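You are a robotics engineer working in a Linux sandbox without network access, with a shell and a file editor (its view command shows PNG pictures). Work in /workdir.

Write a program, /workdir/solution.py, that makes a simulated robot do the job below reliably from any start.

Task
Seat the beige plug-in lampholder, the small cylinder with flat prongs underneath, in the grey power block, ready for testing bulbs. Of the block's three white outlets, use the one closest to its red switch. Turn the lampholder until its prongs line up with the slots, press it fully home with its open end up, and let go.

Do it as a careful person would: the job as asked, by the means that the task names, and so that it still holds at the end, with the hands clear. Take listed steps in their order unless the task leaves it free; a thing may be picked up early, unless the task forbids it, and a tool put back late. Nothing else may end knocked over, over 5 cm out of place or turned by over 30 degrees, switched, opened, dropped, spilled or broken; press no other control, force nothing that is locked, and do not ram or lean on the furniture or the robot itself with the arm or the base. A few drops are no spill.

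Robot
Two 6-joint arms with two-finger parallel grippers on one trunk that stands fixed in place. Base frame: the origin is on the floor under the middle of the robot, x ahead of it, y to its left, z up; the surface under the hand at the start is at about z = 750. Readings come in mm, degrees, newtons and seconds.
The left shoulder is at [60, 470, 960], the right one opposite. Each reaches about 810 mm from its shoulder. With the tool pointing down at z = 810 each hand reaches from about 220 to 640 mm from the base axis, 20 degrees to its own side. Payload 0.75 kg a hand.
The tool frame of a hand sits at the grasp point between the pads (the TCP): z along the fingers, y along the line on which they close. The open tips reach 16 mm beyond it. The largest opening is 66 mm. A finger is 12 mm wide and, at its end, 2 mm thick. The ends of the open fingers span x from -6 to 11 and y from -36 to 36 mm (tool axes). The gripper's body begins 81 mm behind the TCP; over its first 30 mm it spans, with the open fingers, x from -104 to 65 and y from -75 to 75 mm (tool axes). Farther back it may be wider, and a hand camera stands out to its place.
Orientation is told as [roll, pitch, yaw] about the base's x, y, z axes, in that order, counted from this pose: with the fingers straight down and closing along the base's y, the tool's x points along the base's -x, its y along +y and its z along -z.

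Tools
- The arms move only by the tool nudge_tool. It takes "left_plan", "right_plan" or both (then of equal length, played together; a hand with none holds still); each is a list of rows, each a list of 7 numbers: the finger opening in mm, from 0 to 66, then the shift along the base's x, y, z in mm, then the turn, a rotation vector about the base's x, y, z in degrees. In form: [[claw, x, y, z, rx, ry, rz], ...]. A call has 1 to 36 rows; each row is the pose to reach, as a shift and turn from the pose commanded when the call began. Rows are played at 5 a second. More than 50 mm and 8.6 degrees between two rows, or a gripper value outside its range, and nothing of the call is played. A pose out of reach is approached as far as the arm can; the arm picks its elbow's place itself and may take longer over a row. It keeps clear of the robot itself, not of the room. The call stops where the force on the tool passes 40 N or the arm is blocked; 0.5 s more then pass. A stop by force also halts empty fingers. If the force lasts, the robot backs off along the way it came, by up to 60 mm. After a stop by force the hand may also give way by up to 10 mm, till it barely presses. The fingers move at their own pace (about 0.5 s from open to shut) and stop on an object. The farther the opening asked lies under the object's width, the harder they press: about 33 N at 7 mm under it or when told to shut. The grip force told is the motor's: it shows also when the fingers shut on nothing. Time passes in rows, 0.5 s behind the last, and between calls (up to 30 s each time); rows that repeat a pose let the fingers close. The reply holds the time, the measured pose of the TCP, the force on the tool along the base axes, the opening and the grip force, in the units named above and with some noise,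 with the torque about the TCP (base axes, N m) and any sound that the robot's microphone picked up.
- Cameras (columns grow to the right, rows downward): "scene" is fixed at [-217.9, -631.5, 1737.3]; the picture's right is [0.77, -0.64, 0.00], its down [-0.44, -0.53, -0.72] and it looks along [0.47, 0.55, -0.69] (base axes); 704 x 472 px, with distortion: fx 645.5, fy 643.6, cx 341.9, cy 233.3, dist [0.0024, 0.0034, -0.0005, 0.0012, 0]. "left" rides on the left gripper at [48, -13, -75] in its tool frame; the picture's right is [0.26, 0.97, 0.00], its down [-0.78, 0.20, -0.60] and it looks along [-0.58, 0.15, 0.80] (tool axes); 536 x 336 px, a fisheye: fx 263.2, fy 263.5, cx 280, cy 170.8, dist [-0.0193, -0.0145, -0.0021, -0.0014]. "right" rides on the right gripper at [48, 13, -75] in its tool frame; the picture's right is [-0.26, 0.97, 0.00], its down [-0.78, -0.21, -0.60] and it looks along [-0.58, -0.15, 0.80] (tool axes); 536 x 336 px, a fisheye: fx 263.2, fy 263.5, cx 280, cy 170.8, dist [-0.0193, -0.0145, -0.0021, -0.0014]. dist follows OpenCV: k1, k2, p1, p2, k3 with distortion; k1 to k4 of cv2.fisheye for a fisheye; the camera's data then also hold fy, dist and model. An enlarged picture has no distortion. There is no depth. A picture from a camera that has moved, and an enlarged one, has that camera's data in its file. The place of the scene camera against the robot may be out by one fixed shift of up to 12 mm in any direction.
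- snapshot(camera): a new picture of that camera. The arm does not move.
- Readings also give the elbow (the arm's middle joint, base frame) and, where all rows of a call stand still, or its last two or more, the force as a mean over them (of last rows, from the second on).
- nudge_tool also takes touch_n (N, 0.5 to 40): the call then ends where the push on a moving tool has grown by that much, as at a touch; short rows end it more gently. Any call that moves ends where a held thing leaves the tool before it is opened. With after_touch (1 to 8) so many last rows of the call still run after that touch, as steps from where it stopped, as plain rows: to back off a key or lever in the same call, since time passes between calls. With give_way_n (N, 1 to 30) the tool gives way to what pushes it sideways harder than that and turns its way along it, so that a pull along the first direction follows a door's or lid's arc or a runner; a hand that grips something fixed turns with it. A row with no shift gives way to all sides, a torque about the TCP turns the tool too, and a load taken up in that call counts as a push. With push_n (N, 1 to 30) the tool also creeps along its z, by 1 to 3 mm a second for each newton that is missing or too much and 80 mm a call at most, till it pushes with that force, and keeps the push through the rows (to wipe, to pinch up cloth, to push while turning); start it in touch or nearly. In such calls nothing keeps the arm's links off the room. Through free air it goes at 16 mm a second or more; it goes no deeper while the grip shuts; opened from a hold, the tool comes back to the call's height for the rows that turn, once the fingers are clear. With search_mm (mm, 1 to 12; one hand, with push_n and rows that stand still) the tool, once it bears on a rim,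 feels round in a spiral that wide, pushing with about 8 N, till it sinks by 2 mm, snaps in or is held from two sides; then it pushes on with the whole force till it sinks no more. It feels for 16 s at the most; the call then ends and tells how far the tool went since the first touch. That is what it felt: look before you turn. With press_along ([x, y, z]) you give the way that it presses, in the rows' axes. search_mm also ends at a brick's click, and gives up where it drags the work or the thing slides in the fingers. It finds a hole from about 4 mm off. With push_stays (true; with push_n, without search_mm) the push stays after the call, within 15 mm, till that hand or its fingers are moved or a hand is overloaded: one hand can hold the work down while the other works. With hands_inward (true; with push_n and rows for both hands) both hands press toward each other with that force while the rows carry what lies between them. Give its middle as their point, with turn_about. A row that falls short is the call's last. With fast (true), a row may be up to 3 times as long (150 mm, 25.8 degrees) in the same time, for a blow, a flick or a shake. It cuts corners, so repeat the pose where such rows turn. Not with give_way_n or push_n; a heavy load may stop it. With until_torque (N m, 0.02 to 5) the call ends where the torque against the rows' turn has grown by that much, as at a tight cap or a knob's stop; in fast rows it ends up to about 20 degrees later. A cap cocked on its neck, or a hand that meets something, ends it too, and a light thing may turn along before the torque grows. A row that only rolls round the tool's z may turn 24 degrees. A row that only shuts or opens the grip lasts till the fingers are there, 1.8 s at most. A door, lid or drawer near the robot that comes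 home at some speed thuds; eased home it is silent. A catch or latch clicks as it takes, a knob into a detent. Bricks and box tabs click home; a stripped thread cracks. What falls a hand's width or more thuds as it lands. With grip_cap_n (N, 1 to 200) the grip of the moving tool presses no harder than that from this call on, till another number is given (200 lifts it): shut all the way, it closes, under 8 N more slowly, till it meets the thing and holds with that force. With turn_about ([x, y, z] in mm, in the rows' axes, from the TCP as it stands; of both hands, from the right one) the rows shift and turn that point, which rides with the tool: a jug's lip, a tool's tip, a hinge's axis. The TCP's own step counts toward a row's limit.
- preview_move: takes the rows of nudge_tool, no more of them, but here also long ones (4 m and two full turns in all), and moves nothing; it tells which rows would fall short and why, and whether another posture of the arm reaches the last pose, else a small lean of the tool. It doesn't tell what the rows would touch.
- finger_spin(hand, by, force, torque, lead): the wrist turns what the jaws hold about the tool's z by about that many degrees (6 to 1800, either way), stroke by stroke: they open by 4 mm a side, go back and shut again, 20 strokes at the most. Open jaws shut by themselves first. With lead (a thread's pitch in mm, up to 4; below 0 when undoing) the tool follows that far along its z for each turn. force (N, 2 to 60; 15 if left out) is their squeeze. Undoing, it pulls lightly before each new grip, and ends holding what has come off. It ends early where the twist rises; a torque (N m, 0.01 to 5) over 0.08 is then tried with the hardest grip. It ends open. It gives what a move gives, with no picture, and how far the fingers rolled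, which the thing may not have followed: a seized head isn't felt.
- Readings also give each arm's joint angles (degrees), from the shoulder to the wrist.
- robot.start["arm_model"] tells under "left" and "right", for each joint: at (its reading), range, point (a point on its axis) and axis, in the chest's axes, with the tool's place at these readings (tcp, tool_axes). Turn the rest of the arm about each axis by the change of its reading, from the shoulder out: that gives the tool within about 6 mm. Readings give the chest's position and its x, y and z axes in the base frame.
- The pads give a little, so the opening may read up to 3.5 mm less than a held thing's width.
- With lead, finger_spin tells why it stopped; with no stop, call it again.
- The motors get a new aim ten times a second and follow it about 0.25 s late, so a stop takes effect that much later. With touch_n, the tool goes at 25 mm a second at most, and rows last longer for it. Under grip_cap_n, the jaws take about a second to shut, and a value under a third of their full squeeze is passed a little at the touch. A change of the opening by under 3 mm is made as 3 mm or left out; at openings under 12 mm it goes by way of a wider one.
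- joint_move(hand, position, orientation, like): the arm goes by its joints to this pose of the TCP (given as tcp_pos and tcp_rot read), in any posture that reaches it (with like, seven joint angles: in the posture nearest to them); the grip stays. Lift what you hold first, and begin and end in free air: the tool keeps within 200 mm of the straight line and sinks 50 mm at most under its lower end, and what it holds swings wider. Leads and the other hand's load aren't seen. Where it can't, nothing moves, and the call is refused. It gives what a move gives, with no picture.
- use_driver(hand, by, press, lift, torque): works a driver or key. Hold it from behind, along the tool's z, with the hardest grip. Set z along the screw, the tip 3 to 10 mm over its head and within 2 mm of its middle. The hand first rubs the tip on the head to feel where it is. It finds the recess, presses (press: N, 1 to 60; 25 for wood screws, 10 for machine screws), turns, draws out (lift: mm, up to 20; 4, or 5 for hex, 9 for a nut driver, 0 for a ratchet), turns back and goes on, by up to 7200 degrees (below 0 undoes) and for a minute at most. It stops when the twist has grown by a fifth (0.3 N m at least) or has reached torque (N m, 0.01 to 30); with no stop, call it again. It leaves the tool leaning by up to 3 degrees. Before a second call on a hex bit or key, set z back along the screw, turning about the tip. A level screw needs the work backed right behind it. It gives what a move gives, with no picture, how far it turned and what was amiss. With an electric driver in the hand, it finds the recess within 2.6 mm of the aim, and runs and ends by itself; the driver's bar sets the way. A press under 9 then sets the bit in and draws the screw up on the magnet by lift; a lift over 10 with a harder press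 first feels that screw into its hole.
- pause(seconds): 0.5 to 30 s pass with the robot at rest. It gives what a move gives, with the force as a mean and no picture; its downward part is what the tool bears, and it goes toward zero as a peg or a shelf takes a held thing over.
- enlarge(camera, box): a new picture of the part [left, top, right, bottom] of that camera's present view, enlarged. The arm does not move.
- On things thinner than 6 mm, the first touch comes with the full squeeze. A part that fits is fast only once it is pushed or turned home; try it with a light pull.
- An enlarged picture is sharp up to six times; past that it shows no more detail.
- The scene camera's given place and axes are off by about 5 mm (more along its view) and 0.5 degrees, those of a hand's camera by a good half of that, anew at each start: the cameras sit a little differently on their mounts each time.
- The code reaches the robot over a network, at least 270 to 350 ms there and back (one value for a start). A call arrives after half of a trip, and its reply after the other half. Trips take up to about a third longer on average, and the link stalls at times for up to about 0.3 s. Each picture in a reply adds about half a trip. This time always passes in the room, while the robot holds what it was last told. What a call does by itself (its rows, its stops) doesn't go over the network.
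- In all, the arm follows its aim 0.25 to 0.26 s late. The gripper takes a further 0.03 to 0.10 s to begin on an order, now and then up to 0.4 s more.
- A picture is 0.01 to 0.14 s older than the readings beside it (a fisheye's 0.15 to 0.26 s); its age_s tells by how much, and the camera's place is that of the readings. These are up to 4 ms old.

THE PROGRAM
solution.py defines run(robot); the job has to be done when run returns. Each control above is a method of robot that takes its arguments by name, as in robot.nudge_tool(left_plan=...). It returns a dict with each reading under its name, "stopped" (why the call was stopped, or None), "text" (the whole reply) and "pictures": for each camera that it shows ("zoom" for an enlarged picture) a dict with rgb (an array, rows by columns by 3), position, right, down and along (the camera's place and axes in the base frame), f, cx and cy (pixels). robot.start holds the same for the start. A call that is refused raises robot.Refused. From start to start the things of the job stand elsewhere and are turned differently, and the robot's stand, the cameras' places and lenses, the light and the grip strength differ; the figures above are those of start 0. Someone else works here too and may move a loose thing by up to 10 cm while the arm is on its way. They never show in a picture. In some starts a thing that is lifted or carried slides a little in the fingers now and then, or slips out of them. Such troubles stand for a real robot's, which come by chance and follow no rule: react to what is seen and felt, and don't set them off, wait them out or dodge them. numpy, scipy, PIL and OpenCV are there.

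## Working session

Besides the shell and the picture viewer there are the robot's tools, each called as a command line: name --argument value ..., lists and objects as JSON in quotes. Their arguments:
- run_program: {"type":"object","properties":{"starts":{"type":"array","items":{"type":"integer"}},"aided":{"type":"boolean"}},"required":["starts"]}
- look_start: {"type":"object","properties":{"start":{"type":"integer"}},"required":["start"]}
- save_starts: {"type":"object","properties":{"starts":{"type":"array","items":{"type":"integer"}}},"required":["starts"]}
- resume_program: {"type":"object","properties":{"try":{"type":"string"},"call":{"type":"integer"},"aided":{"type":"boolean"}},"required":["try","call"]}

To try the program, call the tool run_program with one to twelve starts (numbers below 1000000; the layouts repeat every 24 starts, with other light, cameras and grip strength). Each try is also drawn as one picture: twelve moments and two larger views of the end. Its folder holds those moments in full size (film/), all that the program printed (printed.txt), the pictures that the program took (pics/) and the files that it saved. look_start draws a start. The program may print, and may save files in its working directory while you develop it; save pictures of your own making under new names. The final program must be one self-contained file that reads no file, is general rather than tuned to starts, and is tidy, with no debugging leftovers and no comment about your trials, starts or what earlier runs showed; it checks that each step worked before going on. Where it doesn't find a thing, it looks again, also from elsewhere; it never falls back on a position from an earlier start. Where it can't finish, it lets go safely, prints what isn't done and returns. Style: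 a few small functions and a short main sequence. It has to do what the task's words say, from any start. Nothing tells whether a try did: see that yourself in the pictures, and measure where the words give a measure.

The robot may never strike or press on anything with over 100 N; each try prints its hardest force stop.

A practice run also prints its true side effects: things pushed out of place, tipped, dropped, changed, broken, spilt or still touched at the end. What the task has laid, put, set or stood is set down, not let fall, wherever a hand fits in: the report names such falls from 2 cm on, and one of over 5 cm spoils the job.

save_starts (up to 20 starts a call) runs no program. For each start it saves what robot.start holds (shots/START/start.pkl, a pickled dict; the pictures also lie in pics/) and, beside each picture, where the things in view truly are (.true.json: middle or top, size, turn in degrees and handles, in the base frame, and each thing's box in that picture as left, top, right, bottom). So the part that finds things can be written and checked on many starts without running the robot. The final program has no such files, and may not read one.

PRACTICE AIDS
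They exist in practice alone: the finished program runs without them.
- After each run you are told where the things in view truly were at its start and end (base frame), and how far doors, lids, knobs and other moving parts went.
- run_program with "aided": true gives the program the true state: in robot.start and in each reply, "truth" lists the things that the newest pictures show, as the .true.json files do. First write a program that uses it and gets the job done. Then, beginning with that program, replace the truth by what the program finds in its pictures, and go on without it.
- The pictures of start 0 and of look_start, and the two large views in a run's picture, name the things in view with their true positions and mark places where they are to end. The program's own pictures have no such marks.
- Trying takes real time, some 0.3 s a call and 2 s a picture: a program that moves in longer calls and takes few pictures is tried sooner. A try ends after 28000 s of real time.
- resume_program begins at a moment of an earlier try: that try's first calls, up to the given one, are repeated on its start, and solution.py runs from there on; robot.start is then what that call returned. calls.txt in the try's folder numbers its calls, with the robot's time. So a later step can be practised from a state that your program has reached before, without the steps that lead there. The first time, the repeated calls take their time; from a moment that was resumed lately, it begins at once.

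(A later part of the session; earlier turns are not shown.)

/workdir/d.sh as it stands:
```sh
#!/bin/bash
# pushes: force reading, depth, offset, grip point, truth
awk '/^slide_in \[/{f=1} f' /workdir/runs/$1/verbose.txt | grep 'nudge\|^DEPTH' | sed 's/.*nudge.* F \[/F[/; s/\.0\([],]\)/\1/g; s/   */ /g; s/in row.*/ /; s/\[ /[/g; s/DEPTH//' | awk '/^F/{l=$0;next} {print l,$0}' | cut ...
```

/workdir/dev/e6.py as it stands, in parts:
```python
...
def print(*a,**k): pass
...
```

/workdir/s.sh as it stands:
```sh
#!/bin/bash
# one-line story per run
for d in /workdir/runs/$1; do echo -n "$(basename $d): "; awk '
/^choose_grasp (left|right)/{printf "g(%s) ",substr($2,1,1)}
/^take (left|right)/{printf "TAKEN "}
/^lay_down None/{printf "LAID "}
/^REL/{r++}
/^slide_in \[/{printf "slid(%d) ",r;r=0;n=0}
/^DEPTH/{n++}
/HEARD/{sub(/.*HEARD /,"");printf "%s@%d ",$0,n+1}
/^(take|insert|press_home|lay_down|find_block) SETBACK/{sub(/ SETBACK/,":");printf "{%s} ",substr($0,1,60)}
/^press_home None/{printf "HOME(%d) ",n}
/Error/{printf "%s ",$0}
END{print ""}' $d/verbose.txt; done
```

run_program --starts '[15,16,18,19]' --aided true

```text
start 15: the program ran to its end; ended at 111 s after 72 calls; force stops 1, the hardest at 40 N; side effects: none; picture: runs/037_start15/film.png
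truly, at the start (base frame, mm): plug-in lampholder middle [375.0, -35.0, 778.0], turned -112.0 degrees; right bench outlet middle [490.0, 5.0, 781.0], turned -90.0 degrees; dimmer knob middle [490.0, -163.0, 797.0], turned to 135.0 degrees (shut -135.0, open 135.0); pliers middle [433.0, -199.0, 758.0], turned 88.0 degrees; power block switch middle [490.0, -92.0, 794.0], turned to -12.0 degrees (shut -12.0, open 12.0); insulating tape middle [500.0, -272.0, 759.0], turned -90.0 degrees; reset button middle [480.0, -34.0, 792.0], slid to -0.0 (shut 0.0, open 3.0); test button middle [500.0, -34.0, 792.0], slid to -0.0 (shut 0.0, open 3.0); cross screwdriver middle [595.0, -175.0, 765.0], turned -84.0 degrees; voltage pen button middle [588.0, 36.0, 770.0], slid to -0.0 (shut 0.0, open 2.0); battery cap middle [575.0, 123.0, 759.0], turned 99.0 degrees; outlet tester middle [578.0, 209.0, 763.0], turned -107.0 degrees; voltage pen middle [585.0, 50.0, 759.0], turned 99.0 degrees; sponge middle [600.0, -470.0, 816.0]; chrome cover plate middle [700.0, -30.0, 760.0], turned -90.0 degrees
truly, at the end (base frame, mm): plug-in lampholder middle [489.0, 5.0, 802.0], turned -93.0 degrees; right bench outlet middle [490.0, 5.0, 781.0], turned -90.0 degrees; reset button middle [480.0, -34.0, 792.0], slid to -0.0 (shut 0.0, open 3.0); test button middle [500.0, -34.0, 792.0], slid to -0.0 (shut 0.0, open 3.0); voltage pen button middle [588.0, 36.0, 770.0], slid to -0.0 (shut 0.0, open 2.0); voltage pen middle [585.0, 50.0, 759.0], turned 99.0 degrees; battery cap middle [575.0, 123.0, 759.0], turned 99.0 degrees; power block switch middle [490.0, -92.0, 794.0], turned to -12.0 degrees (shut -12.0, open 12.0); outlet tester middle [578.0, 209.0, 763.0], turned -107.0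 degrees; dimmer knob middle [490.0, -163.0, 797.0], turned to 135.0 degrees (shut -135.0, open 135.0); chrome cover plate middle [700.0, -30.0, 760.0], turned -90.0 degrees; cross screwdriver middle [595.0, -175.0, 765.0], turned -84.0 degrees; pliers middle [433.0, -199.0, 758.0], turned 88.0 degrees; insulating tape middle [500.0, -272.0, 759.0], turned -90.0 degrees; sponge middle [600.0, -470.0, 816.0]; parts dish middle [840.0, 95.0, 771.0], turned -90.0 degrees
truly, parts that move: dimmer knob turns from -135 (shut) to 135 (open) degrees: 135 at the start, 135 to 135 on the way, 135 at the end; power block switch turns from -12 (shut) to 12 (open) degrees: -12 at the start, -12 to -12 on the way, -12 at the end; reset button slides from 0 (shut) to 3 (open) mm: -0 at the start, -0 to -0 on the way, -0 at the end; test button slides from 0 (shut) to 3 (open) mm: -0 at the start, -0 to -0 on the way, -0 at the end; voltage pen button slides from 0 (shut) to 2 (open) mm: -0 at the start, -0 to -0 on the way, -0 at the end; fourth lampholder turns from -2 (shut) to 2 (open) degrees: 0 at the start, 0 to 0 on the way, 0 at the end
The lampholder is plugged in.

start 16: the program ran to its end; ended at 120 s after 78 calls; force stops 0; side effects: none; picture: runs/037_start16/film.png
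truly, at the start (base frame, mm): plug-in lampholder middle [461.0, -76.0, 778.0], turned 161.0 degrees; right bench outlet middle [540.0, -45.0, 781.0], turned -90.0 degrees; dimmer knob middle [540.0, -213.0, 797.0], turned to 135.0 degrees (shut -135.0, open 135.0); power block switch middle [540.0, -142.0, 794.0], turned to -12.0 degrees (shut -12.0, open 12.0); reset button middle [530.0, -84.0, 792.0], slid to -0.0 (shut 0.0, open 3.0); pliers middle [483.0, -249.0, 758.0], turned 88.0 degrees; test button middle [550.0, -84.0, 792.0], slid to -0.0 (shut 0.0, open 3.0); insulating tape middle [550.0, -322.0, 759.0], turned -90.0 degrees; battery cap middle [625.0, 73.0, 759.0], turned 99.0 degrees; cross screwdriver middle [645.0, -225.0, 765.0], turned -84.0 degrees; voltage pen middle [635.0, 0.0, 759.0], turned 99.0 degrees; outlet tester middle [628.0, 159.0, 763.0], turned -107.0 degrees
truly, at the end (base frame, mm): plug-in lampholder middle [539.0, -45.0, 803.0], turned 93.0 degrees; right bench outlet middle [540.0, -45.0, 781.0], turned -90.0 degrees; reset button middle [530.0, -84.0, 792.0], slid to -0.0 (shut 0.0, open 3.0); test button middle [550.0, -84.0, 792.0], slid to -0.0 (shut 0.0, open 3.0); power block switch middle [540.0, -142.0, 794.0], turned to -12.0 degrees (shut -12.0, open 12.0); dimmer knob middle [540.0, -213.0, 797.0], turned to 135.0 degrees (shut -135.0, open 135.0); voltage pen middle [635.0, 0.0, 759.0], turned 99.0 degrees; battery cap middle [625.0, 73.0, 759.0], turned 99.0 degrees; pliers middle [483.0, -249.0, 758.0], turned 88.0 degrees; cross screwdriver middle [645.0, -225.0, 765.0], turned -84.0 degrees; chrome cover plate middle [750.0, -80.0, 760.0], turned -90.0 degrees; insulating tape middle [550.0, -322.0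, 759.0], turned -90.0 degrees; outlet tester middle [628.0, 159.0, 763.0], turned -107.0 degrees; fourth lampholder middle [579.0, 453.0, 767.0], turned to 0.0 degrees (shut -2.0, open 2.0); extension cord middle [492.0, 538.0, 754.0]; neutral cord tail middle [481.0, 585.0, 753.0]
truly, parts that move: dimmer knob turns from -135 (shut) to 135 (open) degrees: 135 at the start, 135 to 135 on the way, 135 at the end; power block switch turns from -12 (shut) to 12 (open) degrees: -12 at the start, -12 to -12 on the way, -12 at the end; reset button slides from 0 (shut) to 3 (open) mm: -0 at the start, -0 to -0 on the way, -0 at the end; test button slides from 0 (shut) to 3 (open) mm: -0 at the start, -0 to -0 on the way, -0 at the end; voltage pen button slides from 0 (shut) to 2 (open) mm: -0 at the start, -0 to -0 on the way, -0 at the end; fourth lampholder turns from -2 (shut) to 2 (open) degrees: 0 at the start, 0 to 0 on the way, 0 at the end
The lampholder is plugged in.

start 18: the program ran to its end; ended at 114 s after 70 calls; force stops 0; side effects: none; picture: runs/037_start18/film.png
truly, at the start (base frame, mm): plug-in lampholder middle [237.0, -83.0, 778.0], turned 4.0 degrees; right bench outlet middle [490.0, -95.0, 781.0], turned -90.0 degrees; reset button middle [480.0, -134.0, 792.0], slid to -0.0 (shut 0.0, open 3.0); test button middle [500.0, -134.0, 792.0], slid to -0.0 (shut 0.0, open 3.0); battery cap middle [575.0, 23.0, 759.0], turned 99.0 degrees; dimmer knob middle [490.0, -263.0, 797.0], turned to 135.0 degrees (shut -135.0, open 135.0); power block switch middle [490.0, -192.0, 794.0], turned to -12.0 degrees (shut -12.0, open 12.0); outlet tester middle [578.0, 109.0, 763.0], turned -107.0 degrees; voltage pen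 middle [585.0, -50.0, 759.0], turned 99.0 degrees; pliers middle [433.0, -299.0, 758.0], turned 88.0 degrees; insulating tape middle [500.0, -372.0, 759.0], turned -90.0 degrees; cross screwdriver middle [595.0, -275.0, 765.0], turned -84.0 degrees; chrome cover plate middle [700.0, -130.0, 760.0], turned -90.0 degrees
truly, at the end (base frame, mm): plug-in lampholder middle [489.0, -95.0, 803.0], turned -90.0 degrees; right bench outlet middle [490.0, -95.0, 781.0], turned -90.0 degrees; reset button middle [480.0, -134.0, 792.0], slid to -0.0 (shut 0.0, open 3.0); test button middle [500.0, -134.0, 792.0], slid to -0.0 (shut 0.0, open 3.0); power block switch middle [490.0, -192.0, 794.0], turned to -12.0 degrees (shut -12.0, open 12.0); dimmer knob middle [490.0, -263.0, 797.0], turned to 135.0 degrees (shut -135.0, open 135.0); voltage pen button middle [588.0, -64.0, 770.0], slid to -0.0 (shut 0.0, open 2.0); voltage pen middle [585.0, -50.0, 759.0], turned 99.0 degrees; cross screwdriver middle [595.0, -275.0, 765.0], turned -84.0 degrees; pliers middle [433.0, -299.0, 758.0], turned 88.0 degrees; battery cap middle [575.0, 23.0, 759.0], turned 99.0 degrees; insulating tape middle [500.0, -372.0, 759.0], turned -90.0 degrees; chrome cover plate middle [700.0, -130.0, 760.0], turned -90.0 degrees; outlet tester middle [578.0, 109.0, 763.0], turned -107.0 degrees; fourth lampholder middle [529.0, 403.0, 767.0], turned to 0.0 degrees (shut -2.0, open 2.0); extension cord middle [442.0, 488.0, 754.0]
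truly, parts that move: reset button slides from 0 (shut) to 3 (open) mm: -0 at the start, -0 to -0 on the way, -0 at the end; test button slides from 0 (shut) to 3 (open) mm: -0 at the start, -0 to -0 on the way, -0 at the end; dimmer knob turns from -135 (shut) to 135 (open) degrees: 135 at the start, 135 to 135 on the way, 135 at the end; power block switch turns from -12 (shut) to 12 (open) degrees: -12 at the start, -12 to -12 on the way, -12 at the end; fourth lampholder turns from -2 (shut) to 2 (open) degrees: 0 at the start, 0 to 0 on the way, 0 at the end; third lampholder turns from -2 (shut) to 2 (open) degrees: 0 at the start, 0 to 0 on the way, 0 at the end; voltage pen button slides from 0 (shut) to 2 (open) mm: -0 at the start, -0 to -0 on the way, -0 at the end
The lampholder is plugged in.

start 19: the program ran to its end; ended at 114 s after 74 calls; force stops 0; side effects: none; picture: runs/037_start19/film.png
truly, at the start (base frame, mm): plug-in lampholder middle [375.0, 40.0, 778.0], turned 106.0 degrees; right bench outlet middle [490.0, -95.0, 781.0], turned -90.0 degrees; reset button middle [480.0, -134.0, 792.0], slid to -0.0 (shut 0.0, open 3.0); power block switch middle [490.0, -192.0, 794.0], turned to -12.0 degrees (shut -12.0, open 12.0); dimmer knob middle [490.0, -263.0, 797.0], turned to 135.0 degrees (shut -135.0, open 135.0); test button middle [500.0, -134.0, 792.0], slid to -0.0 (shut 0.0, open 3.0); outlet tester middle [578.0, 109.0, 763.0], turned -107.0 degrees; battery cap middle [575.0, 23.0, 759.0], turned 99.0 degrees; pliers middle [433.0, -299.0, 758.0], turned 88.0 degrees; voltage pen middle [585.0, -50.0, 759.0], turned 99.0 degrees; fourth lampholder middle [529.0, 403.0, 767.0], turned to 0.0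 degrees (shut -2.0, open 2.0); insulating tape middle [500.0, -372.0, 759.0], turned -90.0 degrees; cross screwdriver middle [595.0, -275.0, 765.0], turned -84.0 degrees
truly, at the end (base frame, mm): plug-in lampholder middle [490.0, -95.0, 803.0], turned 91.0 degrees; right bench outlet middle [490.0, -95.0, 781.0], turned -90.0 degrees; reset button middle [480.0, -134.0, 792.0], slid to -0.0 (shut 0.0, open 3.0); test button middle [500.0, -134.0, 792.0], slid to -0.0 (shut 0.0, open 3.0); power block switch middle [490.0, -192.0, 794.0], turned to -12.0 degrees (shut -12.0, open 12.0); dimmer knob middle [490.0, -263.0, 797.0], turned to 135.0 degrees (shut -135.0, open 135.0); voltage pen button middle [588.0, -64.0, 770.0], slid to -0.0 (shut 0.0, open 2.0); voltage pen middle [585.0, -50.0, 759.0], turned 99.0 degrees; cross screwdriver middle [595.0, -275.0, 765.0], turned -84.0 degrees; pliers middle [433.0, -299.0, 758.0], turned 88.0 degrees; battery cap middle [575.0, 23.0, 759.0], turned 99.0 degrees; chrome cover plate middle [700.0, -130.0, 760.0], turned -90.0 degrees; insulating tape middle [500.0, -372.0, 759.0], turned -90.0 degrees; outlet tester middle [578.0, 109.0, 763.0], turned -107.0 degrees; fourth lampholder middle [529.0, 403.0, 767.0], turned to 0.0 degrees (shut -2.0, open 2.0); extension cord middle [442.0, 488.0, 754.0]
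truly, parts that move: reset button slides from 0 (shut) to 3 (open) mm: -0 at the start, -0 to -0 on the way, -0 at the end; power block switch turns from -12 (shut) to 12 (open) degrees: -12 at the start, -12 to -12 on the way, -12 at the end; dimmer knob turns from -135 (shut) to 135 (open) degrees: 135 at the start, 135 to 135 on the way, 135 at the end; test button slides from 0 (shut) to 3 (open) mm: -0 at the start, -0 to -0 on the way, -0 at the end; fourth lampholder turns from -2 (shut) to 2 (open) degrees: 0 at the start, 0 to 0 on the way, 0 at the end; voltage pen button slides from 0 (shut) to 2 (open) mm: -0 at the start, -0 to -0 on the way, -0 at the end; third lampholder turns from -2 (shut) to 2 (open) degrees: 0 at the start, 0 to 0 on the way, 0 at the end
The lampholder is plugged in.
```

run_program --starts '[20,21,22,23,26,28]' --aided true

```text
start 20: the program ran to its end; ended at 161 s after 102 calls; force stops 0; side effects: none; picture: runs/038_start20/film.png
truly, at the start (base frame, mm): plug-in lampholder middle [385.0, -8.0, 778.0], turned -60.0 degrees; right bench outlet middle [540.0, 5.0, 781.0], turned -90.0 degrees; reset button middle [530.0, -34.0, 792.0], slid to -0.0 (shut 0.0, open 3.0); test button middle [550.0, -34.0, 792.0], slid to -0.0 (shut 0.0, open 3.0); power block switch middle [540.0, -92.0, 794.0], turned to -12.0 degrees (shut -12.0, open 12.0); dimmer knob middle [540.0, -163.0, 797.0], turned to 135.0 degrees (shut -135.0, open 135.0); battery cap middle [625.0, 123.0, 759.0], turned 99.0 degrees; pliers middle [483.0, -199.0, 758.0], turned 88.0 degrees; voltage pen button middle [638.0, 36.0, 770.0], slid to -0.0 (shut 0.0, open 2.0); voltage pen middle [635.0, 50.0, 759.0], turned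 99.0 degrees; outlet tester middle [628.0, 209.0, 763.0], turned -107.0 degrees; insulating tape middle [550.0, -272.0, 759.0], turned -90.0 degrees
truly, at the end (base frame, mm): plug-in lampholder middle [539.0, 4.0, 804.0], turned -89.0 degrees; right bench outlet middle [540.0, 5.0, 781.0], turned -90.0 degrees; reset button middle [530.0, -34.0, 792.0], slid to -0.0 (shut 0.0, open 3.0); test button middle [550.0, -34.0, 792.0], slid to -0.0 (shut 0.0, open 3.0); power block switch middle [540.0, -92.0, 794.0], turned to -12.0 degrees (shut -12.0, open 12.0); dimmer knob middle [540.0, -163.0, 797.0], turned to 135.0 degrees (shut -135.0, open 135.0); voltage pen button middle [638.0, 36.0, 770.0], slid to -0.0 (shut 0.0, open 2.0); voltage pen middle [635.0, 50.0, 759.0], turned 99.0 degrees; cross screwdriver middle [645.0, -175.0, 765.0], turned -84.0 degrees; pliers middle [483.0, -199.0, 758.0], turned 88.0 degrees; battery cap middle [625.0, 123.0, 759.0], turned 99.0 degrees; chrome cover plate middle [750.0, -30.0, 760.0], turned -90.0 degrees; outlet tester middle [628.0, 209.0, 763.0], turned -107.0 degrees; fourth lampholder middle [579.0, 503.0, 767.0], turned to 0.0 degrees (shut -2.0, open 2.0); extension cord middle [493.0, 588.0, 754.0]; warm white globe bulb middle [905.0, -77.0, 802.0], turned 180.0 degrees
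truly, parts that move: reset button slides from 0 (shut) to 3 (open) mm: -0 at the start, -0 to -0 on the way, -0 at the end; test button slides from 0 (shut) to 3 (open) mm: -0 at the start, -0 to -0 on the way, -0 at the end; power block switch turns from -12 (shut) to 12 (open) degrees: -12 at the start, -12 to -12 on the way, -12 at the end; dimmer knob turns from -135 (shut) to 135 (open) degrees: 135 at the start, 135 to 135 on the way, 135 at the end; voltage pen button slides from 0 (shut) to 2 (open) mm: -0 at the start, -0 to -0 on the way, -0 at the end; fourth lampholder turns from -2 (shut) to 2 (open) degrees: 0 at the start, 0 to 0 on the way, 0 at the end
The lampholder is plugged in.

start 21: the program ran to its end; ended at 140 s after 98 calls; force stops 1, the hardest at 40 N; side effects: none; picture: runs/038_start21/film.png
truly, at the start (base frame, mm): plug-in lampholder middle [344.0, -108.0, 778.0], turned -119.0 degrees; right bench outlet middle [540.0, -45.0, 781.0], turned -90.0 degrees; dimmer knob middle [540.0, -213.0, 797.0], turned to 135.0 degrees (shut -135.0, open 135.0); pliers middle [483.0, -249.0, 758.0], turned 88.0 degrees; insulating tape middle [550.0, -322.0, 759.0], turned -90.0 degrees; power block switch middle [540.0, -142.0, 794.0], turned to -12.0 degrees (shut -12.0, open 12.0); reset button middle [530.0, -84.0, 792.0], slid to -0.0 (shut 0.0, open 3.0); test button middle [550.0, -84.0, 792.0], slid to -0.0 (shut 0.0, open 3.0); cross screwdriver middle [645.0, -225.0, 765.0], turned -84.0 degrees; sponge middle [650.0, -520.0, 816.0]; battery cap middle [625.0, 73.0, 759.0], turned 99.0 degrees; voltage pen middle [635.0, 0.0, 759.0], turned 99.0 degrees; outlet tester middle [628.0, 159.0, 763.0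], turned -107.0 degrees
truly, at the end (base frame, mm): plug-in lampholder middle [539.0, -45.0, 803.0], turned 94.0 degrees; right bench outlet middle [540.0, -45.0, 781.0], turned -90.0 degrees; reset button middle [530.0, -84.0, 792.0], slid to -0.0 (shut 0.0, open 3.0); test button middle [550.0, -84.0, 792.0], slid to -0.0 (shut 0.0, open 3.0); power block switch middle [540.0, -142.0, 794.0], turned to -12.0 degrees (shut -12.0, open 12.0); voltage pen button middle [638.0, -14.0, 770.0], slid to -0.0 (shut 0.0, open 2.0); dimmer knob middle [540.0, -213.0, 797.0], turned to 135.0 degrees (shut -135.0, open 135.0); voltage pen middle [635.0, 0.0, 759.0], turned 99.0 degrees; battery cap middle [625.0, 73.0, 759.0], turned 99.0 degrees; pliers middle [483.0, -249.0, 758.0], turned 88.0 degrees; cross screwdriver middle [645.0, -225.0, 765.0], turned -84.0 degrees; outlet tester middle [628.0, 159.0, 763.0], turned -107.0 degrees; chrome cover plate middle [750.0, -80.0, 760.0], turned -90.0 degrees; insulating tape middle [550.0, -322.0, 759.0], turned -90.0 degrees; fourth lampholder middle [579.0, 453.0, 767.0], turned to 0.0 degrees (shut -2.0, open 2.0); split cord end middle [488.0, 538.0, 752.0], turned -90.0 degrees
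truly, parts that move: dimmer knob turns from -135 (shut) to 135 (open) degrees: 135 at the start, 135 to 135 on the way, 135 at the end; power block switch turns from -12 (shut) to 12 (open) degrees: -12 at the start, -12 to -12 on the way, -12 at the end; reset button slides from 0 (shut) to 3 (open) mm: -0 at the start, -0 to -0 on the way, -0 at the end; test button slides from 0 (shut) to 3 (open) mm: -0 at the start, -0 to -0 on the way, -0 at the end; fourth lampholder turns from -2 (shut) to 2 (open) degrees: 0 at the start, 0 to 0 on the way, 0 at the end; voltage pen button slides from 0 (shut) to 2 (open) mm: -0 at the start, -0 to -0 on the way, -0 at the end
The lampholder is plugged in.

start 22: the program ran to its end; ended at 245 s after 154 calls; force stops 0; side effects: socket adapter was not pressed home; picture: runs/038_start22/film.png
truly, at the start (base frame, mm): plug-in lampholder middle [316.0, 99.0, 778.0], turned 11.0 degrees; right bench outlet middle [490.0, -45.0, 781.0], turned -90.0 degrees; reset button middle [480.0, -84.0, 792.0], slid to -0.0 (shut 0.0, open 3.0); power block switch middle [490.0, -142.0, 794.0], turned to -12.0 degrees (shut -12.0, open 12.0); test button middle [500.0, -84.0, 792.0], slid to -0.0 (shut 0.0, open 3.0); dimmer knob middle [490.0, -213.0, 797.0], turned to 135.0 degrees (shut -135.0, open 135.0); pliers middle [433.0, -249.0, 758.0], turned 88.0 degrees; voltage pen button middle [588.0, -14.0, 770.0], slid to -0.0 (shut 0.0, open 2.0); insulating tape middle [500.0, -322.0, 759.0], turned -90.0 degrees; outlet tester middle [578.0, 159.0, 763.0], turned -107.0 degrees; cross screwdriver middle [595.0, -225.0, 765.0], turned -84.0 degrees; battery cap middle [575.0, 73.0, 759.0], turned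 99.0 degrees; voltage pen middle [585.0, 0.0, 759.0], turned 99.0 degrees
truly, at the end (base frame, mm): plug-in lampholder middle [570.0, -62.0, 768.0], turned 66.0 degrees; right bench outlet middle [490.0, -45.0, 781.0], turned -90.0 degrees; reset button middle [480.0, -84.0, 792.0], slid to -0.0 (shut 0.0, open 3.0); test button middle [500.0, -84.0, 792.0], slid to -0.0 (shut 0.0, open 3.0); power block switch middle [490.0, -142.0, 794.0], turned to -12.0 degrees (shut -12.0, open 12.0); dimmer knob middle [490.0, -213.0, 797.0], turned to 135.0 degrees (shut -135.0, open 135.0); voltage pen button middle [597.0, -13.0, 770.0], slid to -0.0 (shut 0.0, open 2.0); voltage pen middle [593.0, 1.0, 759.0], turned 104.0 degrees; battery cap middle [571.0, 71.0, 759.0], turned 106.0 degrees; pliers middle [433.0, -249.0, 758.0], turned 88.0 degrees; cross screwdriver middle [595.0, -225.0, 765.0], turned -84.0 degrees; outlet tester middle [578.0, 159.0, 763.0], turned -107.0 degrees; insulating tape middle [500.0, -322.0, 759.0], turned -90.0 degrees; chrome cover plate middle [700.0, -80.0, 760.0], turned -90.0 degrees; sponge middle [600.0, -520.0, 816.0]
truly, parts that move: reset button slides from 0 (shut) to 3 (open) mm: -0 at the start, -0 to -0 on the way, -0 at the end; power block switch turns from -12 (shut) to 12 (open) degrees: -12 at the start, -12 to -12 on the way, -12 at the end; test button slides from 0 (shut) to 3 (open) mm: -0 at the start, -0 to -0 on the way, -0 at the end; dimmer knob turns from -135 (shut) to 135 (open) degrees: 135 at the start, 135 to 135 on the way, 135 at the end; voltage pen button slides from 0 (shut) to 2 (open) mm: -0 at the start, -0 to -0 on the way, -0 at the end; fourth lampholder turns from -2 (shut) to 2 (open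) degrees: 0 at the start, 0 to 0 on the way, 0 at the end
Setback: stopped in row 7 (left hand): the held thing left the tool; the commanded pose is now the measured one
Setback: the lampholder is not on its outlet
Setback: the lampholder does not show where it should be
Setback: the lampholder does not show where it should be
Setback: the lampholder does not show where it should be
Setback: the lampholder does not show where it should be
Setback: the lampholder does not show where it should be
Setback: the lampholder does not show where it should be
Setback: the lampholder does not show where it should be
Not done: the lampholder is in its outlet, but was not seen to be fully home

start 23: the program ran to its end; ended at 112 s after 74 calls; force stops 0; side effects: none; picture: runs/038_start23/film.png
truly, at the start (base frame, mm): plug-in lampholder middle [228.0, -120.0, 778.0], turned -96.0 degrees; right bench outlet middle [490.0, -95.0, 781.0], turned -90.0 degrees; dimmer knob middle [490.0, -263.0, 797.0], turned to 135.0 degrees (shut -135.0, open 135.0); power block switch middle [490.0, -192.0, 794.0], turned to -12.0 degrees (shut -12.0, open 12.0); pliers middle [433.0, -299.0, 758.0], turned 88.0 degrees; reset button middle [480.0, -134.0, 792.0], slid to -0.0 (shut 0.0, open 3.0); test button middle [500.0, -134.0, 792.0], slid to -0.0 (shut 0.0, open 3.0); insulating tape middle [500.0, -372.0, 759.0], turned -90.0 degrees; battery cap middle [575.0, 23.0, 759.0], turned 99.0 degrees; outlet tester middle [578.0, 109.0, 763.0], turned -107.0 degrees; cross screwdriver middle [595.0, -275.0, 765.0], turned -84.0 degrees; voltage pen button middle [588.0, -64.0, 770.0], slid to -0.0 (shut 0.0, open 2.0); voltage pen middle [585.0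, -50.0, 759.0], turned 99.0 degrees; chrome cover plate middle [700.0, -130.0, 760.0], turned -90.0 degrees; sponge middle [600.0, -570.0, 816.0]
truly, at the end (base frame, mm): plug-in lampholder middle [491.0, -95.0, 803.0], turned 89.0 degrees; right bench outlet middle [490.0, -95.0, 781.0], turned -90.0 degrees; reset button middle [480.0, -134.0, 792.0], slid to -0.0 (shut 0.0, open 3.0); test button middle [500.0, -134.0, 792.0], slid to -0.0 (shut 0.0, open 3.0); power block switch middle [490.0, -192.0, 794.0], turned to -12.0 degrees (shut -12.0, open 12.0); voltage pen button middle [588.0, -64.0, 770.0], slid to -0.0 (shut 0.0, open 2.0); voltage pen middle [585.0, -50.0, 759.0], turned 99.0 degrees; battery cap middle [575.0, 23.0, 759.0], turned 99.0 degrees; dimmer knob middle [490.0, -263.0, 797.0], turned to 135.0 degrees (shut -135.0, open 135.0); outlet tester middle [578.0, 109.0, 763.0], turned -107.0 degrees; pliers middle [433.0, -299.0, 758.0], turned 88.0 degrees; cross screwdriver middle [595.0, -275.0, 765.0], turned -84.0 degrees; chrome cover plate middle [700.0, -130.0, 760.0], turned -90.0 degrees; fourth lampholder middle [529.0, 403.0, 767.0], turned to 0.0 degrees (shut -2.0, open 2.0); extension cord middle [442.0, 488.0, 754.0]; insulating tape middle [500.0, -372.0, 759.0], turned -90.0 degrees
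truly, parts that move: dimmer knob turns from -135 (shut) to 135 (open) degrees: 135 at the start, 135 to 135 on the way, 135 at the end; power block switch turns from -12 (shut) to 12 (open) degrees: -12 at the start, -12 to -12 on the way, -12 at the end; reset button slides from 0 (shut) to 3 (open) mm: -0 at the start, -0 to -0 on the way, -0 at the end; test button slides from 0 (shut) to 3 (open) mm: -0 at the start, -0 to -0 on the way, -0 at the end; voltage pen button slides from 0 (shut) to 2 (open) mm: -0 at the start, -0 to -0 on the way, -0 at the end; fourth lampholder turns from -2 (shut) to 2 (open) degrees: 0 at the start, 0 to 0 on the way, 0 at the end; third lampholder turns from -2 (shut) to 2 (open) degrees: 0 at the start, 0 to 0 on the way, 0 at the end
The lampholder is plugged in.

start 26: the program ran to its end; ended at 147 s after 94 calls; force stops 0; side effects: none; picture: runs/038_start26/film.png
truly, at the start (base frame, mm): plug-in lampholder middle [229.0, 37.0, 778.0], turned 173.0 degrees; right bench outlet middle [540.0, -95.0, 781.0], turned -90.0 degrees; reset button middle [530.0, -134.0, 792.0], slid to -0.0 (shut 0.0, open 3.0); power block switch middle [540.0, -192.0, 794.0], turned to -12.0 degrees (shut -12.0, open 12.0); test button middle [550.0, -134.0, 792.0], slid to -0.0 (shut 0.0, open 3.0); dimmer knob middle [540.0, -263.0, 797.0], turned to 135.0 degrees (shut -135.0, open 135.0); pliers middle [483.0, -299.0, 758.0], turned 88.0 degrees; voltage pen button middle [638.0, -64.0, 770.0], slid to -0.0 (shut 0.0, open 2.0); insulating tape middle [550.0, -372.0, 759.0], turned -90.0 degrees; voltage pen middle [635.0, -50.0, 759.0], turned 99.0 degrees; cross screwdriver middle [645.0, -275.0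, 765.0], turned -84.0 degrees; battery cap middle [625.0, 23.0, 759.0], turned 99.0 degrees; outlet tester middle [628.0, 109.0, 763.0], turned -107.0 degrees; chrome cover plate middle [750.0, -130.0, 760.0], turned -90.0 degrees
truly, at the end (base frame, mm): plug-in lampholder middle [539.0, -95.0, 802.0], turned 91.0 degrees; right bench outlet middle [540.0, -95.0, 781.0], turned -90.0 degrees; reset button middle [530.0, -134.0, 792.0], slid to -0.0 (shut 0.0, open 3.0); test button middle [550.0, -134.0, 792.0], slid to -0.0 (shut 0.0, open 3.0); power block switch middle [540.0, -192.0, 794.0], turned to -12.0 degrees (shut -12.0, open 12.0); dimmer knob middle [540.0, -263.0, 797.0], turned to 135.0 degrees (shut -135.0, open 135.0); voltage pen button middle [638.0, -64.0, 770.0], slid to -0.0 (shut 0.0, open 2.0); voltage pen middle [635.0, -50.0, 759.0], turned 99.0 degrees; cross screwdriver middle [645.0, -275.0, 765.0], turned -84.0 degrees; pliers middle [483.0, -299.0, 758.0], turned 88.0 degrees; battery cap middle [625.0, 23.0, 759.0], turned 99.0 degrees; chrome cover plate middle [750.0, -130.0, 760.0], turned -90.0 degrees; insulating tape middle [550.0, -372.0, 759.0], turned -90.0 degrees; outlet tester middle [628.0, 109.0, 763.0], turned -107.0 degrees; extension cord middle [492.0, 488.0, 754.0]; fourth lampholder middle [579.0, 403.0, 767.0], turned to 0.0 degrees (shut -2.0, open 2.0)
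truly, parts that move: reset button slides from 0 (shut) to 3 (open) mm: -0 at the start, -0 to -0 on the way, -0 at the end; power block switch turns from -12 (shut) to 12 (open) degrees: -12 at the start, -12 to -12 on the way, -12 at the end; test button slides from 0 (shut) to 3 (open) mm: -0 at the start, -0 to -0 on the way, -0 at the end; dimmer knob turns from -135 (shut) to 135 (open) degrees: 135 at the start, 135 to 135 on the way, 135 at the end; voltage pen button slides from 0 (shut) to 2 (open) mm: -0 at the start, -0 to -0 on the way, -0 at the end; fourth lampholder turns from -2 (shut) to 2 (open) degrees: 0 at the start, 0 to 0 on the way, 0 at the end
Setback: no arm can reach the lampholder
The lampholder is plugged in.

start 28: the program ran to its end; ended at 164 s after 109 calls; force stops 1, the hardest at 40 N; side effects: none; picture: runs/038_start28/film.png
truly, at the start (base frame, mm): plug-in lampholder middle [348.0, 67.0, 778.0], turned 150.0 degrees; right bench outlet middle [490.0, -45.0, 781.0], turned -90.0 degrees; reset button middle [480.0, -84.0, 792.0], slid to -0.0 (shut 0.0, open 3.0); power block switch middle [490.0, -142.0, 794.0], turned to -12.0 degrees (shut -12.0, open 12.0); test button middle [500.0, -84.0, 792.0], slid to -0.0 (shut 0.0, open 3.0); dimmer knob middle [490.0, -213.0, 797.0], turned to 135.0 degrees (shut -135.0, open 135.0); pliers middle [433.0, -249.0, 758.0], turned 88.0 degrees; voltage pen middle [585.0, 0.0, 759.0], turned 99.0 degrees; cross screwdriver middle [595.0, -225.0, 765.0], turned -84.0 degrees; battery cap middle [575.0, 73.0, 759.0], turned 99.0 degrees; chrome cover plate middle [700.0, -80.0, 760.0], turned -90.0 degrees; outlet tester middle [578.0, 159.0,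 763.0], turned -107.0 degrees
truly, at the end (base frame, mm): plug-in lampholder middle [489.0, -45.0, 803.0], turned -90.0 degrees; right bench outlet middle [490.0, -45.0, 781.0], turned -90.0 degrees; reset button middle [480.0, -84.0, 792.0], slid to -0.0 (shut 0.0, open 3.0); test button middle [500.0, -84.0, 792.0], slid to -0.0 (shut 0.0, open 3.0); power block switch middle [490.0, -142.0, 794.0], turned to -12.0 degrees (shut -12.0, open 12.0); voltage pen button middle [588.0, -14.0, 770.0], slid to -0.0 (shut 0.0, open 2.0); voltage pen middle [585.0, 0.0, 759.0], turned 99.0 degrees; battery cap middle [575.0, 73.0, 759.0], turned 99.0 degrees; dimmer knob middle [490.0, -213.0, 797.0], turned to 135.0 degrees (shut -135.0, open 135.0); outlet tester middle [578.0, 159.0, 763.0], turned -107.0 degrees; pliers middle [433.0, -249.0, 758.0], turned 88.0 degrees; cross screwdriver middle [595.0, -225.0, 765.0], turned -84.0 degrees; insulating tape middle [500.0, -322.0, 759.0], turned -90.0 degrees; chrome cover plate middle [700.0, -80.0, 760.0], turned -90.0 degrees; sponge middle [600.0, -520.0, 816.0]; parts dish middle [840.0, 45.0, 771.0], turned -90.0 degrees
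truly, parts that move: reset button slides from 0 (shut) to 3 (open) mm: -0 at the start, -0 to -0 on the way, -0 at the end; power block switch turns from -12 (shut) to 12 (open) degrees: -12 at the start, -12 to -12 on the way, -12 at the end; test button slides from 0 (shut) to 3 (open) mm: -0 at the start, -0 to -0 on the way, -0 at the end; dimmer knob turns from -135 (shut) to 135 (open) degrees: 135 at the start, 135 to 135 on the way, 135 at the end; fourth lampholder turns from -2 (shut) to 2 (open) degrees: 0 at the start, 0 to 0 on the way, 0 at the end; voltage pen button slides from 0 (shut) to 2 (open) mm: -0 at the start, -0 to -0 on the way, -0 at the end
The lampholder is plugged in.
```

```bash
cd /workdir && ./s.sh '03[78]*' | cut -c1-600
```

```text
037_start15: g(r) g(l) TAKEN slid(3) snap@11 HOME(13) 
037_start16: g(r) g(r) TAKEN slid(3) snap@10 HOME(12) 
037_start18: g(r) g(r) TAKEN slid(3) snap@10 HOME(12) 
037_start19: g(l) g(r) TAKEN slid(3) snap@9 HOME(11) 
038_start20: g(r) g(r) TAKEN slid(3) HOME(24) 
038_start21: g(r) g(r) TAKEN slid(3) snap@11 HOME(13) 
038_start22: g(l) g(r) g(r) g(l) {take: stopped in row 7 (left hand): the held thing left the } g(l) g(l) g(l) g(l) TAKEN slid(3) {press_home: the lampholder is in its outlet, but was not see} 
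038_start23: g(r) g(r) TAKEN slid(3) snap@8 HOME(10) 
038_start26: g(l) g(r) {take: no arm can reach the lampholder} g(l) g(r) TAKEN slid(3) snap@10 HOME(12) 
038_start28: g(l) g(l) TAKEN slid(3) snap@19 HOME(21) 
```

```bash
cd /workdir && sed -i 's/s\/.\*nudge.\* F \\\[/s\/.*nudge.* F \\[/' d.sh; echo 22; ./d.sh 038_start22 | head -16; echo 20; ./d.sh 038_start20; echo 28;  ./d.sh 038_start28; grep -h "^see_held" runs/038_start22/verbose.txt | tail -1;grep -h "^see_held" runs/038_start20/verbose.txt | tail -1; grep -h "^see_held" runs/038_start28/verbose.txt | tail -1; for r in 038_start22 038_start20 038_start28; do python3 - <<EOF
import pickle
L=pickle.load(open('/workdir/runs/$r/log.pkl','rb'))
print(max(max(e[4]['left_grip_force'],e[4]['right_grip_force']) for e in L if e[0]=='move'))
EOF
done
```

```text
22
F[2.7, -7.3, 7.5] w 34.2   15.1 off [1.8 2.8] grip [-3. -1.4 4.8] ([493, -42, 819], 146, 180)
F[-5.8, 20.3, 13.1] w 34.2   14.8 off [2.3 2.6] grip [-3.5 -1.5 5.3] ([493, -43, 819], 147, 180)
F[-0.9, 11.2, 17.4] w 34.2   15.8 off [0.4 0.1] grip [-3.3 -2. 5.2] ([490, -46, 818], 146, 180)
F[9.5, -8.1, 15.2] w 34.2   16.6 off [-2.3 -1.4] grip [-3.5 -1.6 5. ] ([488, -47, 818], 146, 180)
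F[-14.4, 16, 23.2] w 34.2   16.4 off [-1.6 -1.3] grip [-3.9 -1.4 5.2] ([488, -47, 819], 146, 180)
20
F[19.3, 16.7, 7.6] w 34.3   10.2 off [0.5 1.1] grip [-1.2 -0.9 2. ] ([540, 5, 808], -89, 1)
F[7.1, 8.5, 9.5] w 34.3   10.6 off [0. 0.3] grip [-1.3 -1.1 1.9] ([540, 5, 808], -89, 0)
F[-3.2, 1.3, 11.7] w 34.2   11.0 off [-0.7 -1.4] grip [-0.9 -0.9 1.5] ([539, 4, 808], -89, 2)
F[-5.6, -2.4, 13.5] w 34.2   11.0 off [-0.6 -1.5] grip [-1.1 -0.9 1.5] ([539, 4, 808], -89, 2)
F[16.4, 17.8, 19.3] w 34.2   11.9 off [-1. -2.4] grip [-1.1 -0.8 1.1] ([539, 3, 807], -89, 3)
F[-12.3, -6.5, 19.7] w 34.2   12.0 off [-1.2 -2.4] grip [-0.9 -0.7 0.7] ([539, 3, 807], -89, 3)
F[7.2, 4.7, 23.6] w 34.2   12.1 off [-1.2 -2.3] grip [-1.1 -0.8 0.7] ([539, 4, 807], -89, 3)
F[11.2, 5.2, 26.3] w 34.2   12.2 off [-1.3 -2.3] grip [-1.3 -1. 0.6] ([539, 4, 807], -89, 3)
F[-6.7, -11.1, 27.2] w 34.2   12.3 off [-1.3 -2.2] grip [-1.4 -0.9 0.5] ([539, 4, 807], -88, 3)
F[12.2, 4.9, 28.3] w 34.2   12.2 off [-1.2 -1.9] grip [-1.6 -1. 0.6] ([539, 4, 807], -88, 3)
F[-9.2, -6.9, 28.5] w 34.3   12.8 off [-1.4 -2.3] grip [-1.6 -0.8 0.7] ([539, 4, 806], -89, 3)
F[-10.4, -1.6, 30.7] w 34.2   12.9 off [-1.3 -2.3] grip [-1.8 -0.7 0.5] ([539, 3, 806], -89, 3)
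F[4.6, 11.8, 31.7] w 34.2   13.0 off [-1. -2.3] grip [-1.9 -0.9 0.4] ([539, 3, 806], -89, 3)
F[19, 15.8, -7.2] w 49.1   13.3 off [-0.7 -1.7] grip [4.6 -3.2 41.8] ([539, 4, 806], -89, 3)
F[6.2, 10.9, 14.9] w 34.0   12.4 off [1.7 -2.8] grip [-0.7 -1.6 -1.8] ([541, 3, 806], -89, 5)
F[18.3, 7.9, 19] w 34.0   12.9 off [0.1 -2.6] grip [-0.6 -1.2 -1.9] ([540, 4, 806], -89, 3)
F[14.1, -3.5, 23.1] w 34.0   13.3 off [-1. -2.3] grip [-1.5 -1.1 -1.9] ([539, 4, 805], -89, 3)
F[-0.2, -16, 24] w 34.2   13.3 off [-1. -2.3] grip [-1.7 -1.4 -1.8] ([539, 4, 805], -89, 3)
F[11.2, -9.7, 27.6] w 34.2   13.4 off [-1. -2.1] grip [-1.8 -1.3 -1.9] ([539, 4, 805], -89, 2)
F[19, 0.3, 28.1] w 34.0   13.5 off [-1.1 -1.8] grip [-1.7 -1.3 -2. ] ([539, 4, 805], -89, 2)
F[-2.1, -13.4, 28.4] w 34.0   14.0 off [-1.2 -2.3] grip [-1.4 -1.1 -2.1] ([539, 4, 805], -89, 3)
F[1.1, -5.9, 30.4] w 34.0   14.1 off [-1.2 -2.4] grip [-1.6 -1.3 -2.2] ([539, 4, 805], -89, 3)
F[7, 0.3, 30.3] w 34.0   14.4 off [-1.3 -2.5] grip [-1.6 -1.2 -2.3] ([539, 4, 804], -89, 3)
F[18.8, 16.3, -8.4] w 49.0   15.1 off [-0.9 -1.6] grip [6.5 -4.2 39. ] ([539, 4, 804], -89, 3)
28
F[4.7, -8.6, 7.6] w 34.1   5.2 off [0.6 -0.6] grip [-0.3 -3.5 1.8] ([491, -46, 813], -91, 3)
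F[-4.9, 9.7, 11.1] w 34.1   7.4 off [-0.6 0.2] grip [-0. -3.6 1.5] ([490, -45, 811], -91, 1)
F[-3.6, -0.1, 12.6] w 34.1   9.8 off [-1.2 0.4] grip [-0. -3.7 1.3] ([489, -45, 809], -91, 0)
F[-10.5, 10, 16.3] w 34.1   10.2 off [0.4 -0. ] grip [-0.3 -3.9 1.6] ([491, -45, 808], -91, 3)
F[8.7, -14.4, 14.1] w 34.1   10.8 off [0.5 0.7] grip [-0.7 -3.2 1.3] ([491, -45, 808], -91, 3)
F[0, 2.6, 22.1] w 34.1   11.6 off [-1.1 1.2] grip [-0.8 -3.2 0.3] ([490, -45, 807], -91, 1)
F[-5.3, 8.7, 25.3] w 34.1   11.8 off [-1.6 1.4] grip [-0.9 -3.4 0.1] ([489, -45, 807], -91, 1)
F[-4.6, 3.3, 27] w 34.1   11.9 off [-1.1 0.9] grip [-1.6 -3.6 -0.3] ([490, -45, 807], -92, 1)
F[-3.8, 4, 26.9] w 34.1   11.9 off [-0.9 1.2] grip [-2.4 -3.5 -0.9] ([490, -45, 807], -92, 2)
F[-3.3, 2.7, 26.9] w 34.3   11.8 off [-0.3 1.5] grip [-3.2 -3.3 -1.4] ([490, -44, 807], -91, 2)
F[-2, 3.8, 29.9] w 34.1   12.0 off [-0.9 1.6] grip [-4.3 -3.5 -2. ] ([490, -44, 807], -91, 2)
F[-1.5, 2.5, 27.1] w 33.9   12.9 off [-2.3 2.5] grip [-8.9 -2.6 -5.8] ([489, -44, 806], -90, 3)
F[-4.2, 6.4, 2.4] w 33.9 stopped    13.0 off [-2.1 2.3] grip [-8.8 -2.8 -5.9] ([489, -44, 806], -90, 3)
F[10.4, -16.5, -9.3] w 48.8   13.1 off [-1.2 2.1] grip [-2.8 -1.2 36.2] ([489, -44, 806], -90, 3)
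F[-1.9, 4.9, 18.9] w 34.1   13.1 off [-2.1 1.9] grip [1. -3.4 -1.6] ([489, -44, 806], -90, 2)
F[-11.3, 13.9, 24.7] w 34.1   13.1 off [-0.5 1.2] grip [0.5 -3.3 -1.2] ([490, -45, 806], -90, 2)
F[-1, 1.2, 25] w 34.1   13.1 off [0.9 0.9] grip [-0.1 -3.5 -1.3] ([491, -45, 805], -89, 4)
F[3.8, -6.6, 24.5] w 34.1   13.8 off [0.7 0.5] grip [-0.4 -3.6 -1.5] ([491, -45, 805], -90, 3)
F[4.4, 0.8, 24.8] w 34.1 HEARD snap  16.3 off [-1.7 0.9] grip [-1.1 -3.4 -2.5] ([489, -45, 803], -90, 1)
F[-0.9, 3.9, 28.8] w 34.1   17.0 off [-2.8 1. ] grip [-2.1 -4.1 -4.5] ([489, -45, 803], -90, 1)
F[10.8, -17.9, -8.8] w 48.8   16.8 off [-1.1 0.8] grip [4. -3.6 38.2] ([489, -45, 803], -90, 1)
see_held pic [[19.9 -1.3 21. ] z[-82.   0. -57.] yaw86] truth ([492.0, -37.0, 832.0], 147.0, 175)
see_held pic [[18.3 -0.8 20. ] z[-70.  -0. -71.] yaw151] truth ([541.0, -2.0, 822.0], -89.0, 6)
see_held pic [[22.8 -2.2 18.7] z[-80.  -4. -60.] yaw77] truth ([492.0, -39.0, 823.0], -90.0, 6)
33.5
22.7
23.4
```

```bash
cd /workdir && awk '/^choose_grasp/{n++} n>=4{print} /^take SETBACK/{exit}' runs/038_start22/verbose.txt | cut -c1-220 | sed 's/   */ /g'; awk '/^slide_in \[/{f=1} f' runs/038_start22/verbose.txt | grep nudge | head -14 | cut -c1-220 | sed 's/   */ /g'
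```

```text
choose_grasp left [[333.9 95.5 771.5] z[ 2. -60. -80.] yaw-178] True take 11.60 seat 11.42
 27 nudge r 42.5 step [ 66. 5.3 -22.1 60. 1. -1. 0.3] -> [352.1, 0.4, 892.8] [-12.9, 36.0, -95.2] q [47, 32, 0, 84, 43, 51, 114] F [12.7, 14.8, -5.7] w 66.1 
 28 nudge r 44.1 step [66. 2.3 1.7 27.2 0.3 -0.6 0. ] -> [354.2, 0.1, 914.7] [-13.0, 35.9, -95.6] q [47, 31, 0, 82, 41, 53, 117] F [0.0, 1.9, -8.5] w 66.1 
 29 joint r 46.5 step None -> [352.1, -327.2, 1020.3] [0.1, 1.5, 19.7] q [26, -5, 0, 103, 0, 83, 6] F [14.0, 7.1, 2.0] w 66.1 
 30 joint l 48.7 step None -> [331.8, 151.7, 914.7] [-0.2, 36.8, 91.8] q [37, 6, 0, 120, 48, 39, 94] F [1.5, 0.9, 5.1] w 66.1 
 31 nudge l 50.7 step [ 66. -0.9 -0.6 -57.5 -0.1 -0.3 -0. ] -> [330.7, 150.5, 856.7] [-0.4, 37.1, 91.8] q [37, 14, 0, 124, 61, 32, 78] F [0.7, -1.4, 5.5] w 66.1 
see_resting [[324.5 74.9 765. ] z[ 2. 100. 4.] yaw180] 0.75 34.76 truth ([332.0, 84.0, 768.0], 4.0, 90)
see_resting [[324.2 74.4 763.1] z[ 2. 100. 6.] yaw180] 0.83 32.58 truth ([332.0, 84.0, 768.0], 4.0, 90)
 34 nudge l 54.3 step [ 66. -1.1 -33.3 -32.5 3. -0.5 -3.3] -> [327.6, 121.1, 821.8] [-0.2, 33.8, 88.8] q [42, 22, 0, 118, 58, 30, 81] F [-8.1, 9.5, 5.1] w 66.1 
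 35 nudge l 55.7 step [66. -5.1 3.9 -4.8 0.6 0.8 0.2] -> [324.9, 121.7, 818.2] [0.0, 33.5, 89.3] q [42, 22, 0, 119, 59, 29, 80] F [-1.8, 2.5, 4.1] w 66.1 
see_resting [[324.3 70.7 764.8] z[ 2. 100. 7.] yaw180] 0.83 40.16 truth ([332.0, 84.0, 768.0], 4.0, 90)
 37 nudge l 58.3 step [ 49. 4.5 -20.6 -22.8 -0.2 -0.8 -0.7] -> [325.1, 105.0, 793.2] [-0.2, 33.2, 88.6] q [44, 27, 0, 116, 63, 27, 77] F [-6.6, 8.3, 7.1] w 49.0 
see_resting [[323.9 68.8 766.8] z[ 2. 100. 1.] yaw179] 0.78 37.20 truth ([332.0, 84.0, 768.0], 4.0, 90)
 39 nudge l 60.7 step [ 49. 2.5 -7. -21.5 -3.4 0.1 0.7] -> [326.6, 94.7, 772.5] [-0.3, 36.8, 88.9] q [44, 32, 0, 116, 78, 27, 62] F [-6.2, 6.4, 6.6] w 49.0 
 40 nudge l 62.1 step [49. -6. 4.6 -3.8 0.5 1. -0.1] -> [323.9, 97.2, 770.2] [0.5, 36.5, 89.3] q [44, 32, 0, 116, 78, 27, 62] F [1.1, -3.3, 4.7] w 49.0 
see_resting [[323.6 68. 766.3] z[ 2. 100. 0.] yaw179] 0.80 30.26 truth ([334.0, 84.0, 768.0], 4.0, 90)
 42 nudge l 64.7 step [0. 0. 0. 0. 0. 0. 0.] -> [323.9, 97.7, 769.5] [0.7, 36.4, 89.6] q [44, 32, 0, 116, 78, 27, 62] F [0.9, 1.0, 4.7] w 34.2 
 43 nudge l 67.5 step [ 0. 2.3 -2.3 69.2 -1.2 -0.9 0.3] -> [324.5, 98.9, 822.0] [0.6, 36.2, 89.8] q [44, 23, 0, 116, 64, 29, 79] F [-1.9, 0.3, 1.6] w 0.0 stopped in row 7 (left hand): the held thing left the tool;
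take SETBACK stopped in row 7 (left hand): the held thing left the tool; the commanded pose is now the measured one
 113 nudge l 184.7 step [ 0. -4.2 0.4 -11.6 -0.5 -5.9 -0.4] -> [476.6, -58.0, 828.5] [5.7, -57.8, -15.3] q [64, 60, 0, 55, -68, 48, 92] F [2.7, -7.3, 7.5] w 34.2 
 115 nudge l 187.1 step [ 0. -4.9 -5.2 -5.4 -0.3 0.3 -0. ] -> [476.7, -58.5, 828.6] [5.5, -58.2, -14.9] q [64, 60, 0, 55, -69, 49, 93] F [-5.8, 20.3, 13.1] w 34.2 
 117 nudge l 189.5 step [ 0. -12.9 -7.2 -8.8 0.1 1.2 -1.3] -> [474.5, -60.9, 828.6] [5.4, -58.2, -15.0] q [64, 60, 0, 55, -68, 49, 93] F [-0.9, 11.2, 17.4] w 34.2 
 119 nudge l 192.1 step [ 0. -1.5 6.5 -13.2 1.1 1. 0.2] -> [471.6, -62.2, 828.2] [5.1, -58.1, -15.8] q [64, 59, 0, 56, -69, 48, 94] F [9.5, -8.1, 15.2] w 34.2 
 121 nudge l 194.6 step [ 0. 22.2 20.1 -4.4 0.5 0.4 3.3] -> [472.3, -62.1, 828.0] [4.6, -57.6, -14.5] q [64, 60, 0, 55, -68, 48, 93] F [-14.4, 16.0, 23.2] w 34.2 
 123 nudge l 197.0 step [ 0. 12.8 19.1 -12. 1. 0.7 2.3] -> [487.8, -48.2, 826.4] [2.9, -57.6, -10.8] q [62, 60, 0, 55, -68, 48, 94] F [4.2, -19.3, 22.0] w 34.2 
 125 nudge l 199.6 step [ 0. -0.7 -28. 64.9 -5.1 -4.4 -2.4] -> [488.3, -48.8, 829.8] [2.1, -57.5, -10.0] q [62, 59, 0, 55, -67, 48, 94] F [-7.6, 17.5, 2.4] w 34.2 
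 126 nudge l 201.4 step [49. 0. 0. 0. 0. 0. 0.] -> [488.3, -48.9, 830.0] [2.1, -57.5, -10.0] q [62, 59, 0, 55, -67, 48, 94] F [-4.4, 8.2, 2.3] w 49.3 
 127 nudge l 203.4 step [ 49. -30.9 3.4 45.5 -1.2 -0.3 0.1] -> [457.5, -43.9, 858.0] [2.4, -57.2, -10.2] q [65, 52, 0, 63, -68, 50, 96] F [11.1, -21.7, -8.4] w 49.3 
 129 nudge l 206.0 step [ 49. 18.6 -14.8 -47.2 3.1 -0.3 -2.3] -> [473.7, -60.1, 834.8] [4.8, -58.1, -14.4] q [64, 59, 0, 56, -68, 49, 93] F [-10.6, 19.1, 6.3] w 49.3 
 130 nudge l 208.0 step [0. 0. 0. 0. 0. 0. 0.] -> [474.3, -61.4, 836.2] [5.0, -58.2, -14.9] q [64, 59, 0, 55, -68, 49, 92] F [-10.7, 21.3, 4.8] w 0.0 
 131 nudge l 209.8 step [ 0. -5.3 21.2 -48.5 2.8 4.4 2.3] -> [471.9, -54.1, 814.8] [5.9, -56.2, -14.7] q [64, 60, 0, 56, -67, 49, 93] F [12.3, -22.6, 8.8] w 0.0 
 133 nudge l 212.0 step [ 0. 2.1 -16.4 39.2 -2.8 -2.9 -1.4] -> [471.7, -53.6, 814.8] [6.2, -56.0, -15.1] q [64, 60, 0, 56, -67, 49, 92] F [-2.1, 7.8, -0.9] w 0.0 
 134 nudge l 214.0 step [49. 0. 0. 0. 0. 0. 0.] -> [472.1, -53.1, 815.2] [6.2, -56.1, -14.9] q [64, 60, 0, 56, -67, 49, 92] F [-1.1, 2.4, -0.3] w 49.0 
```

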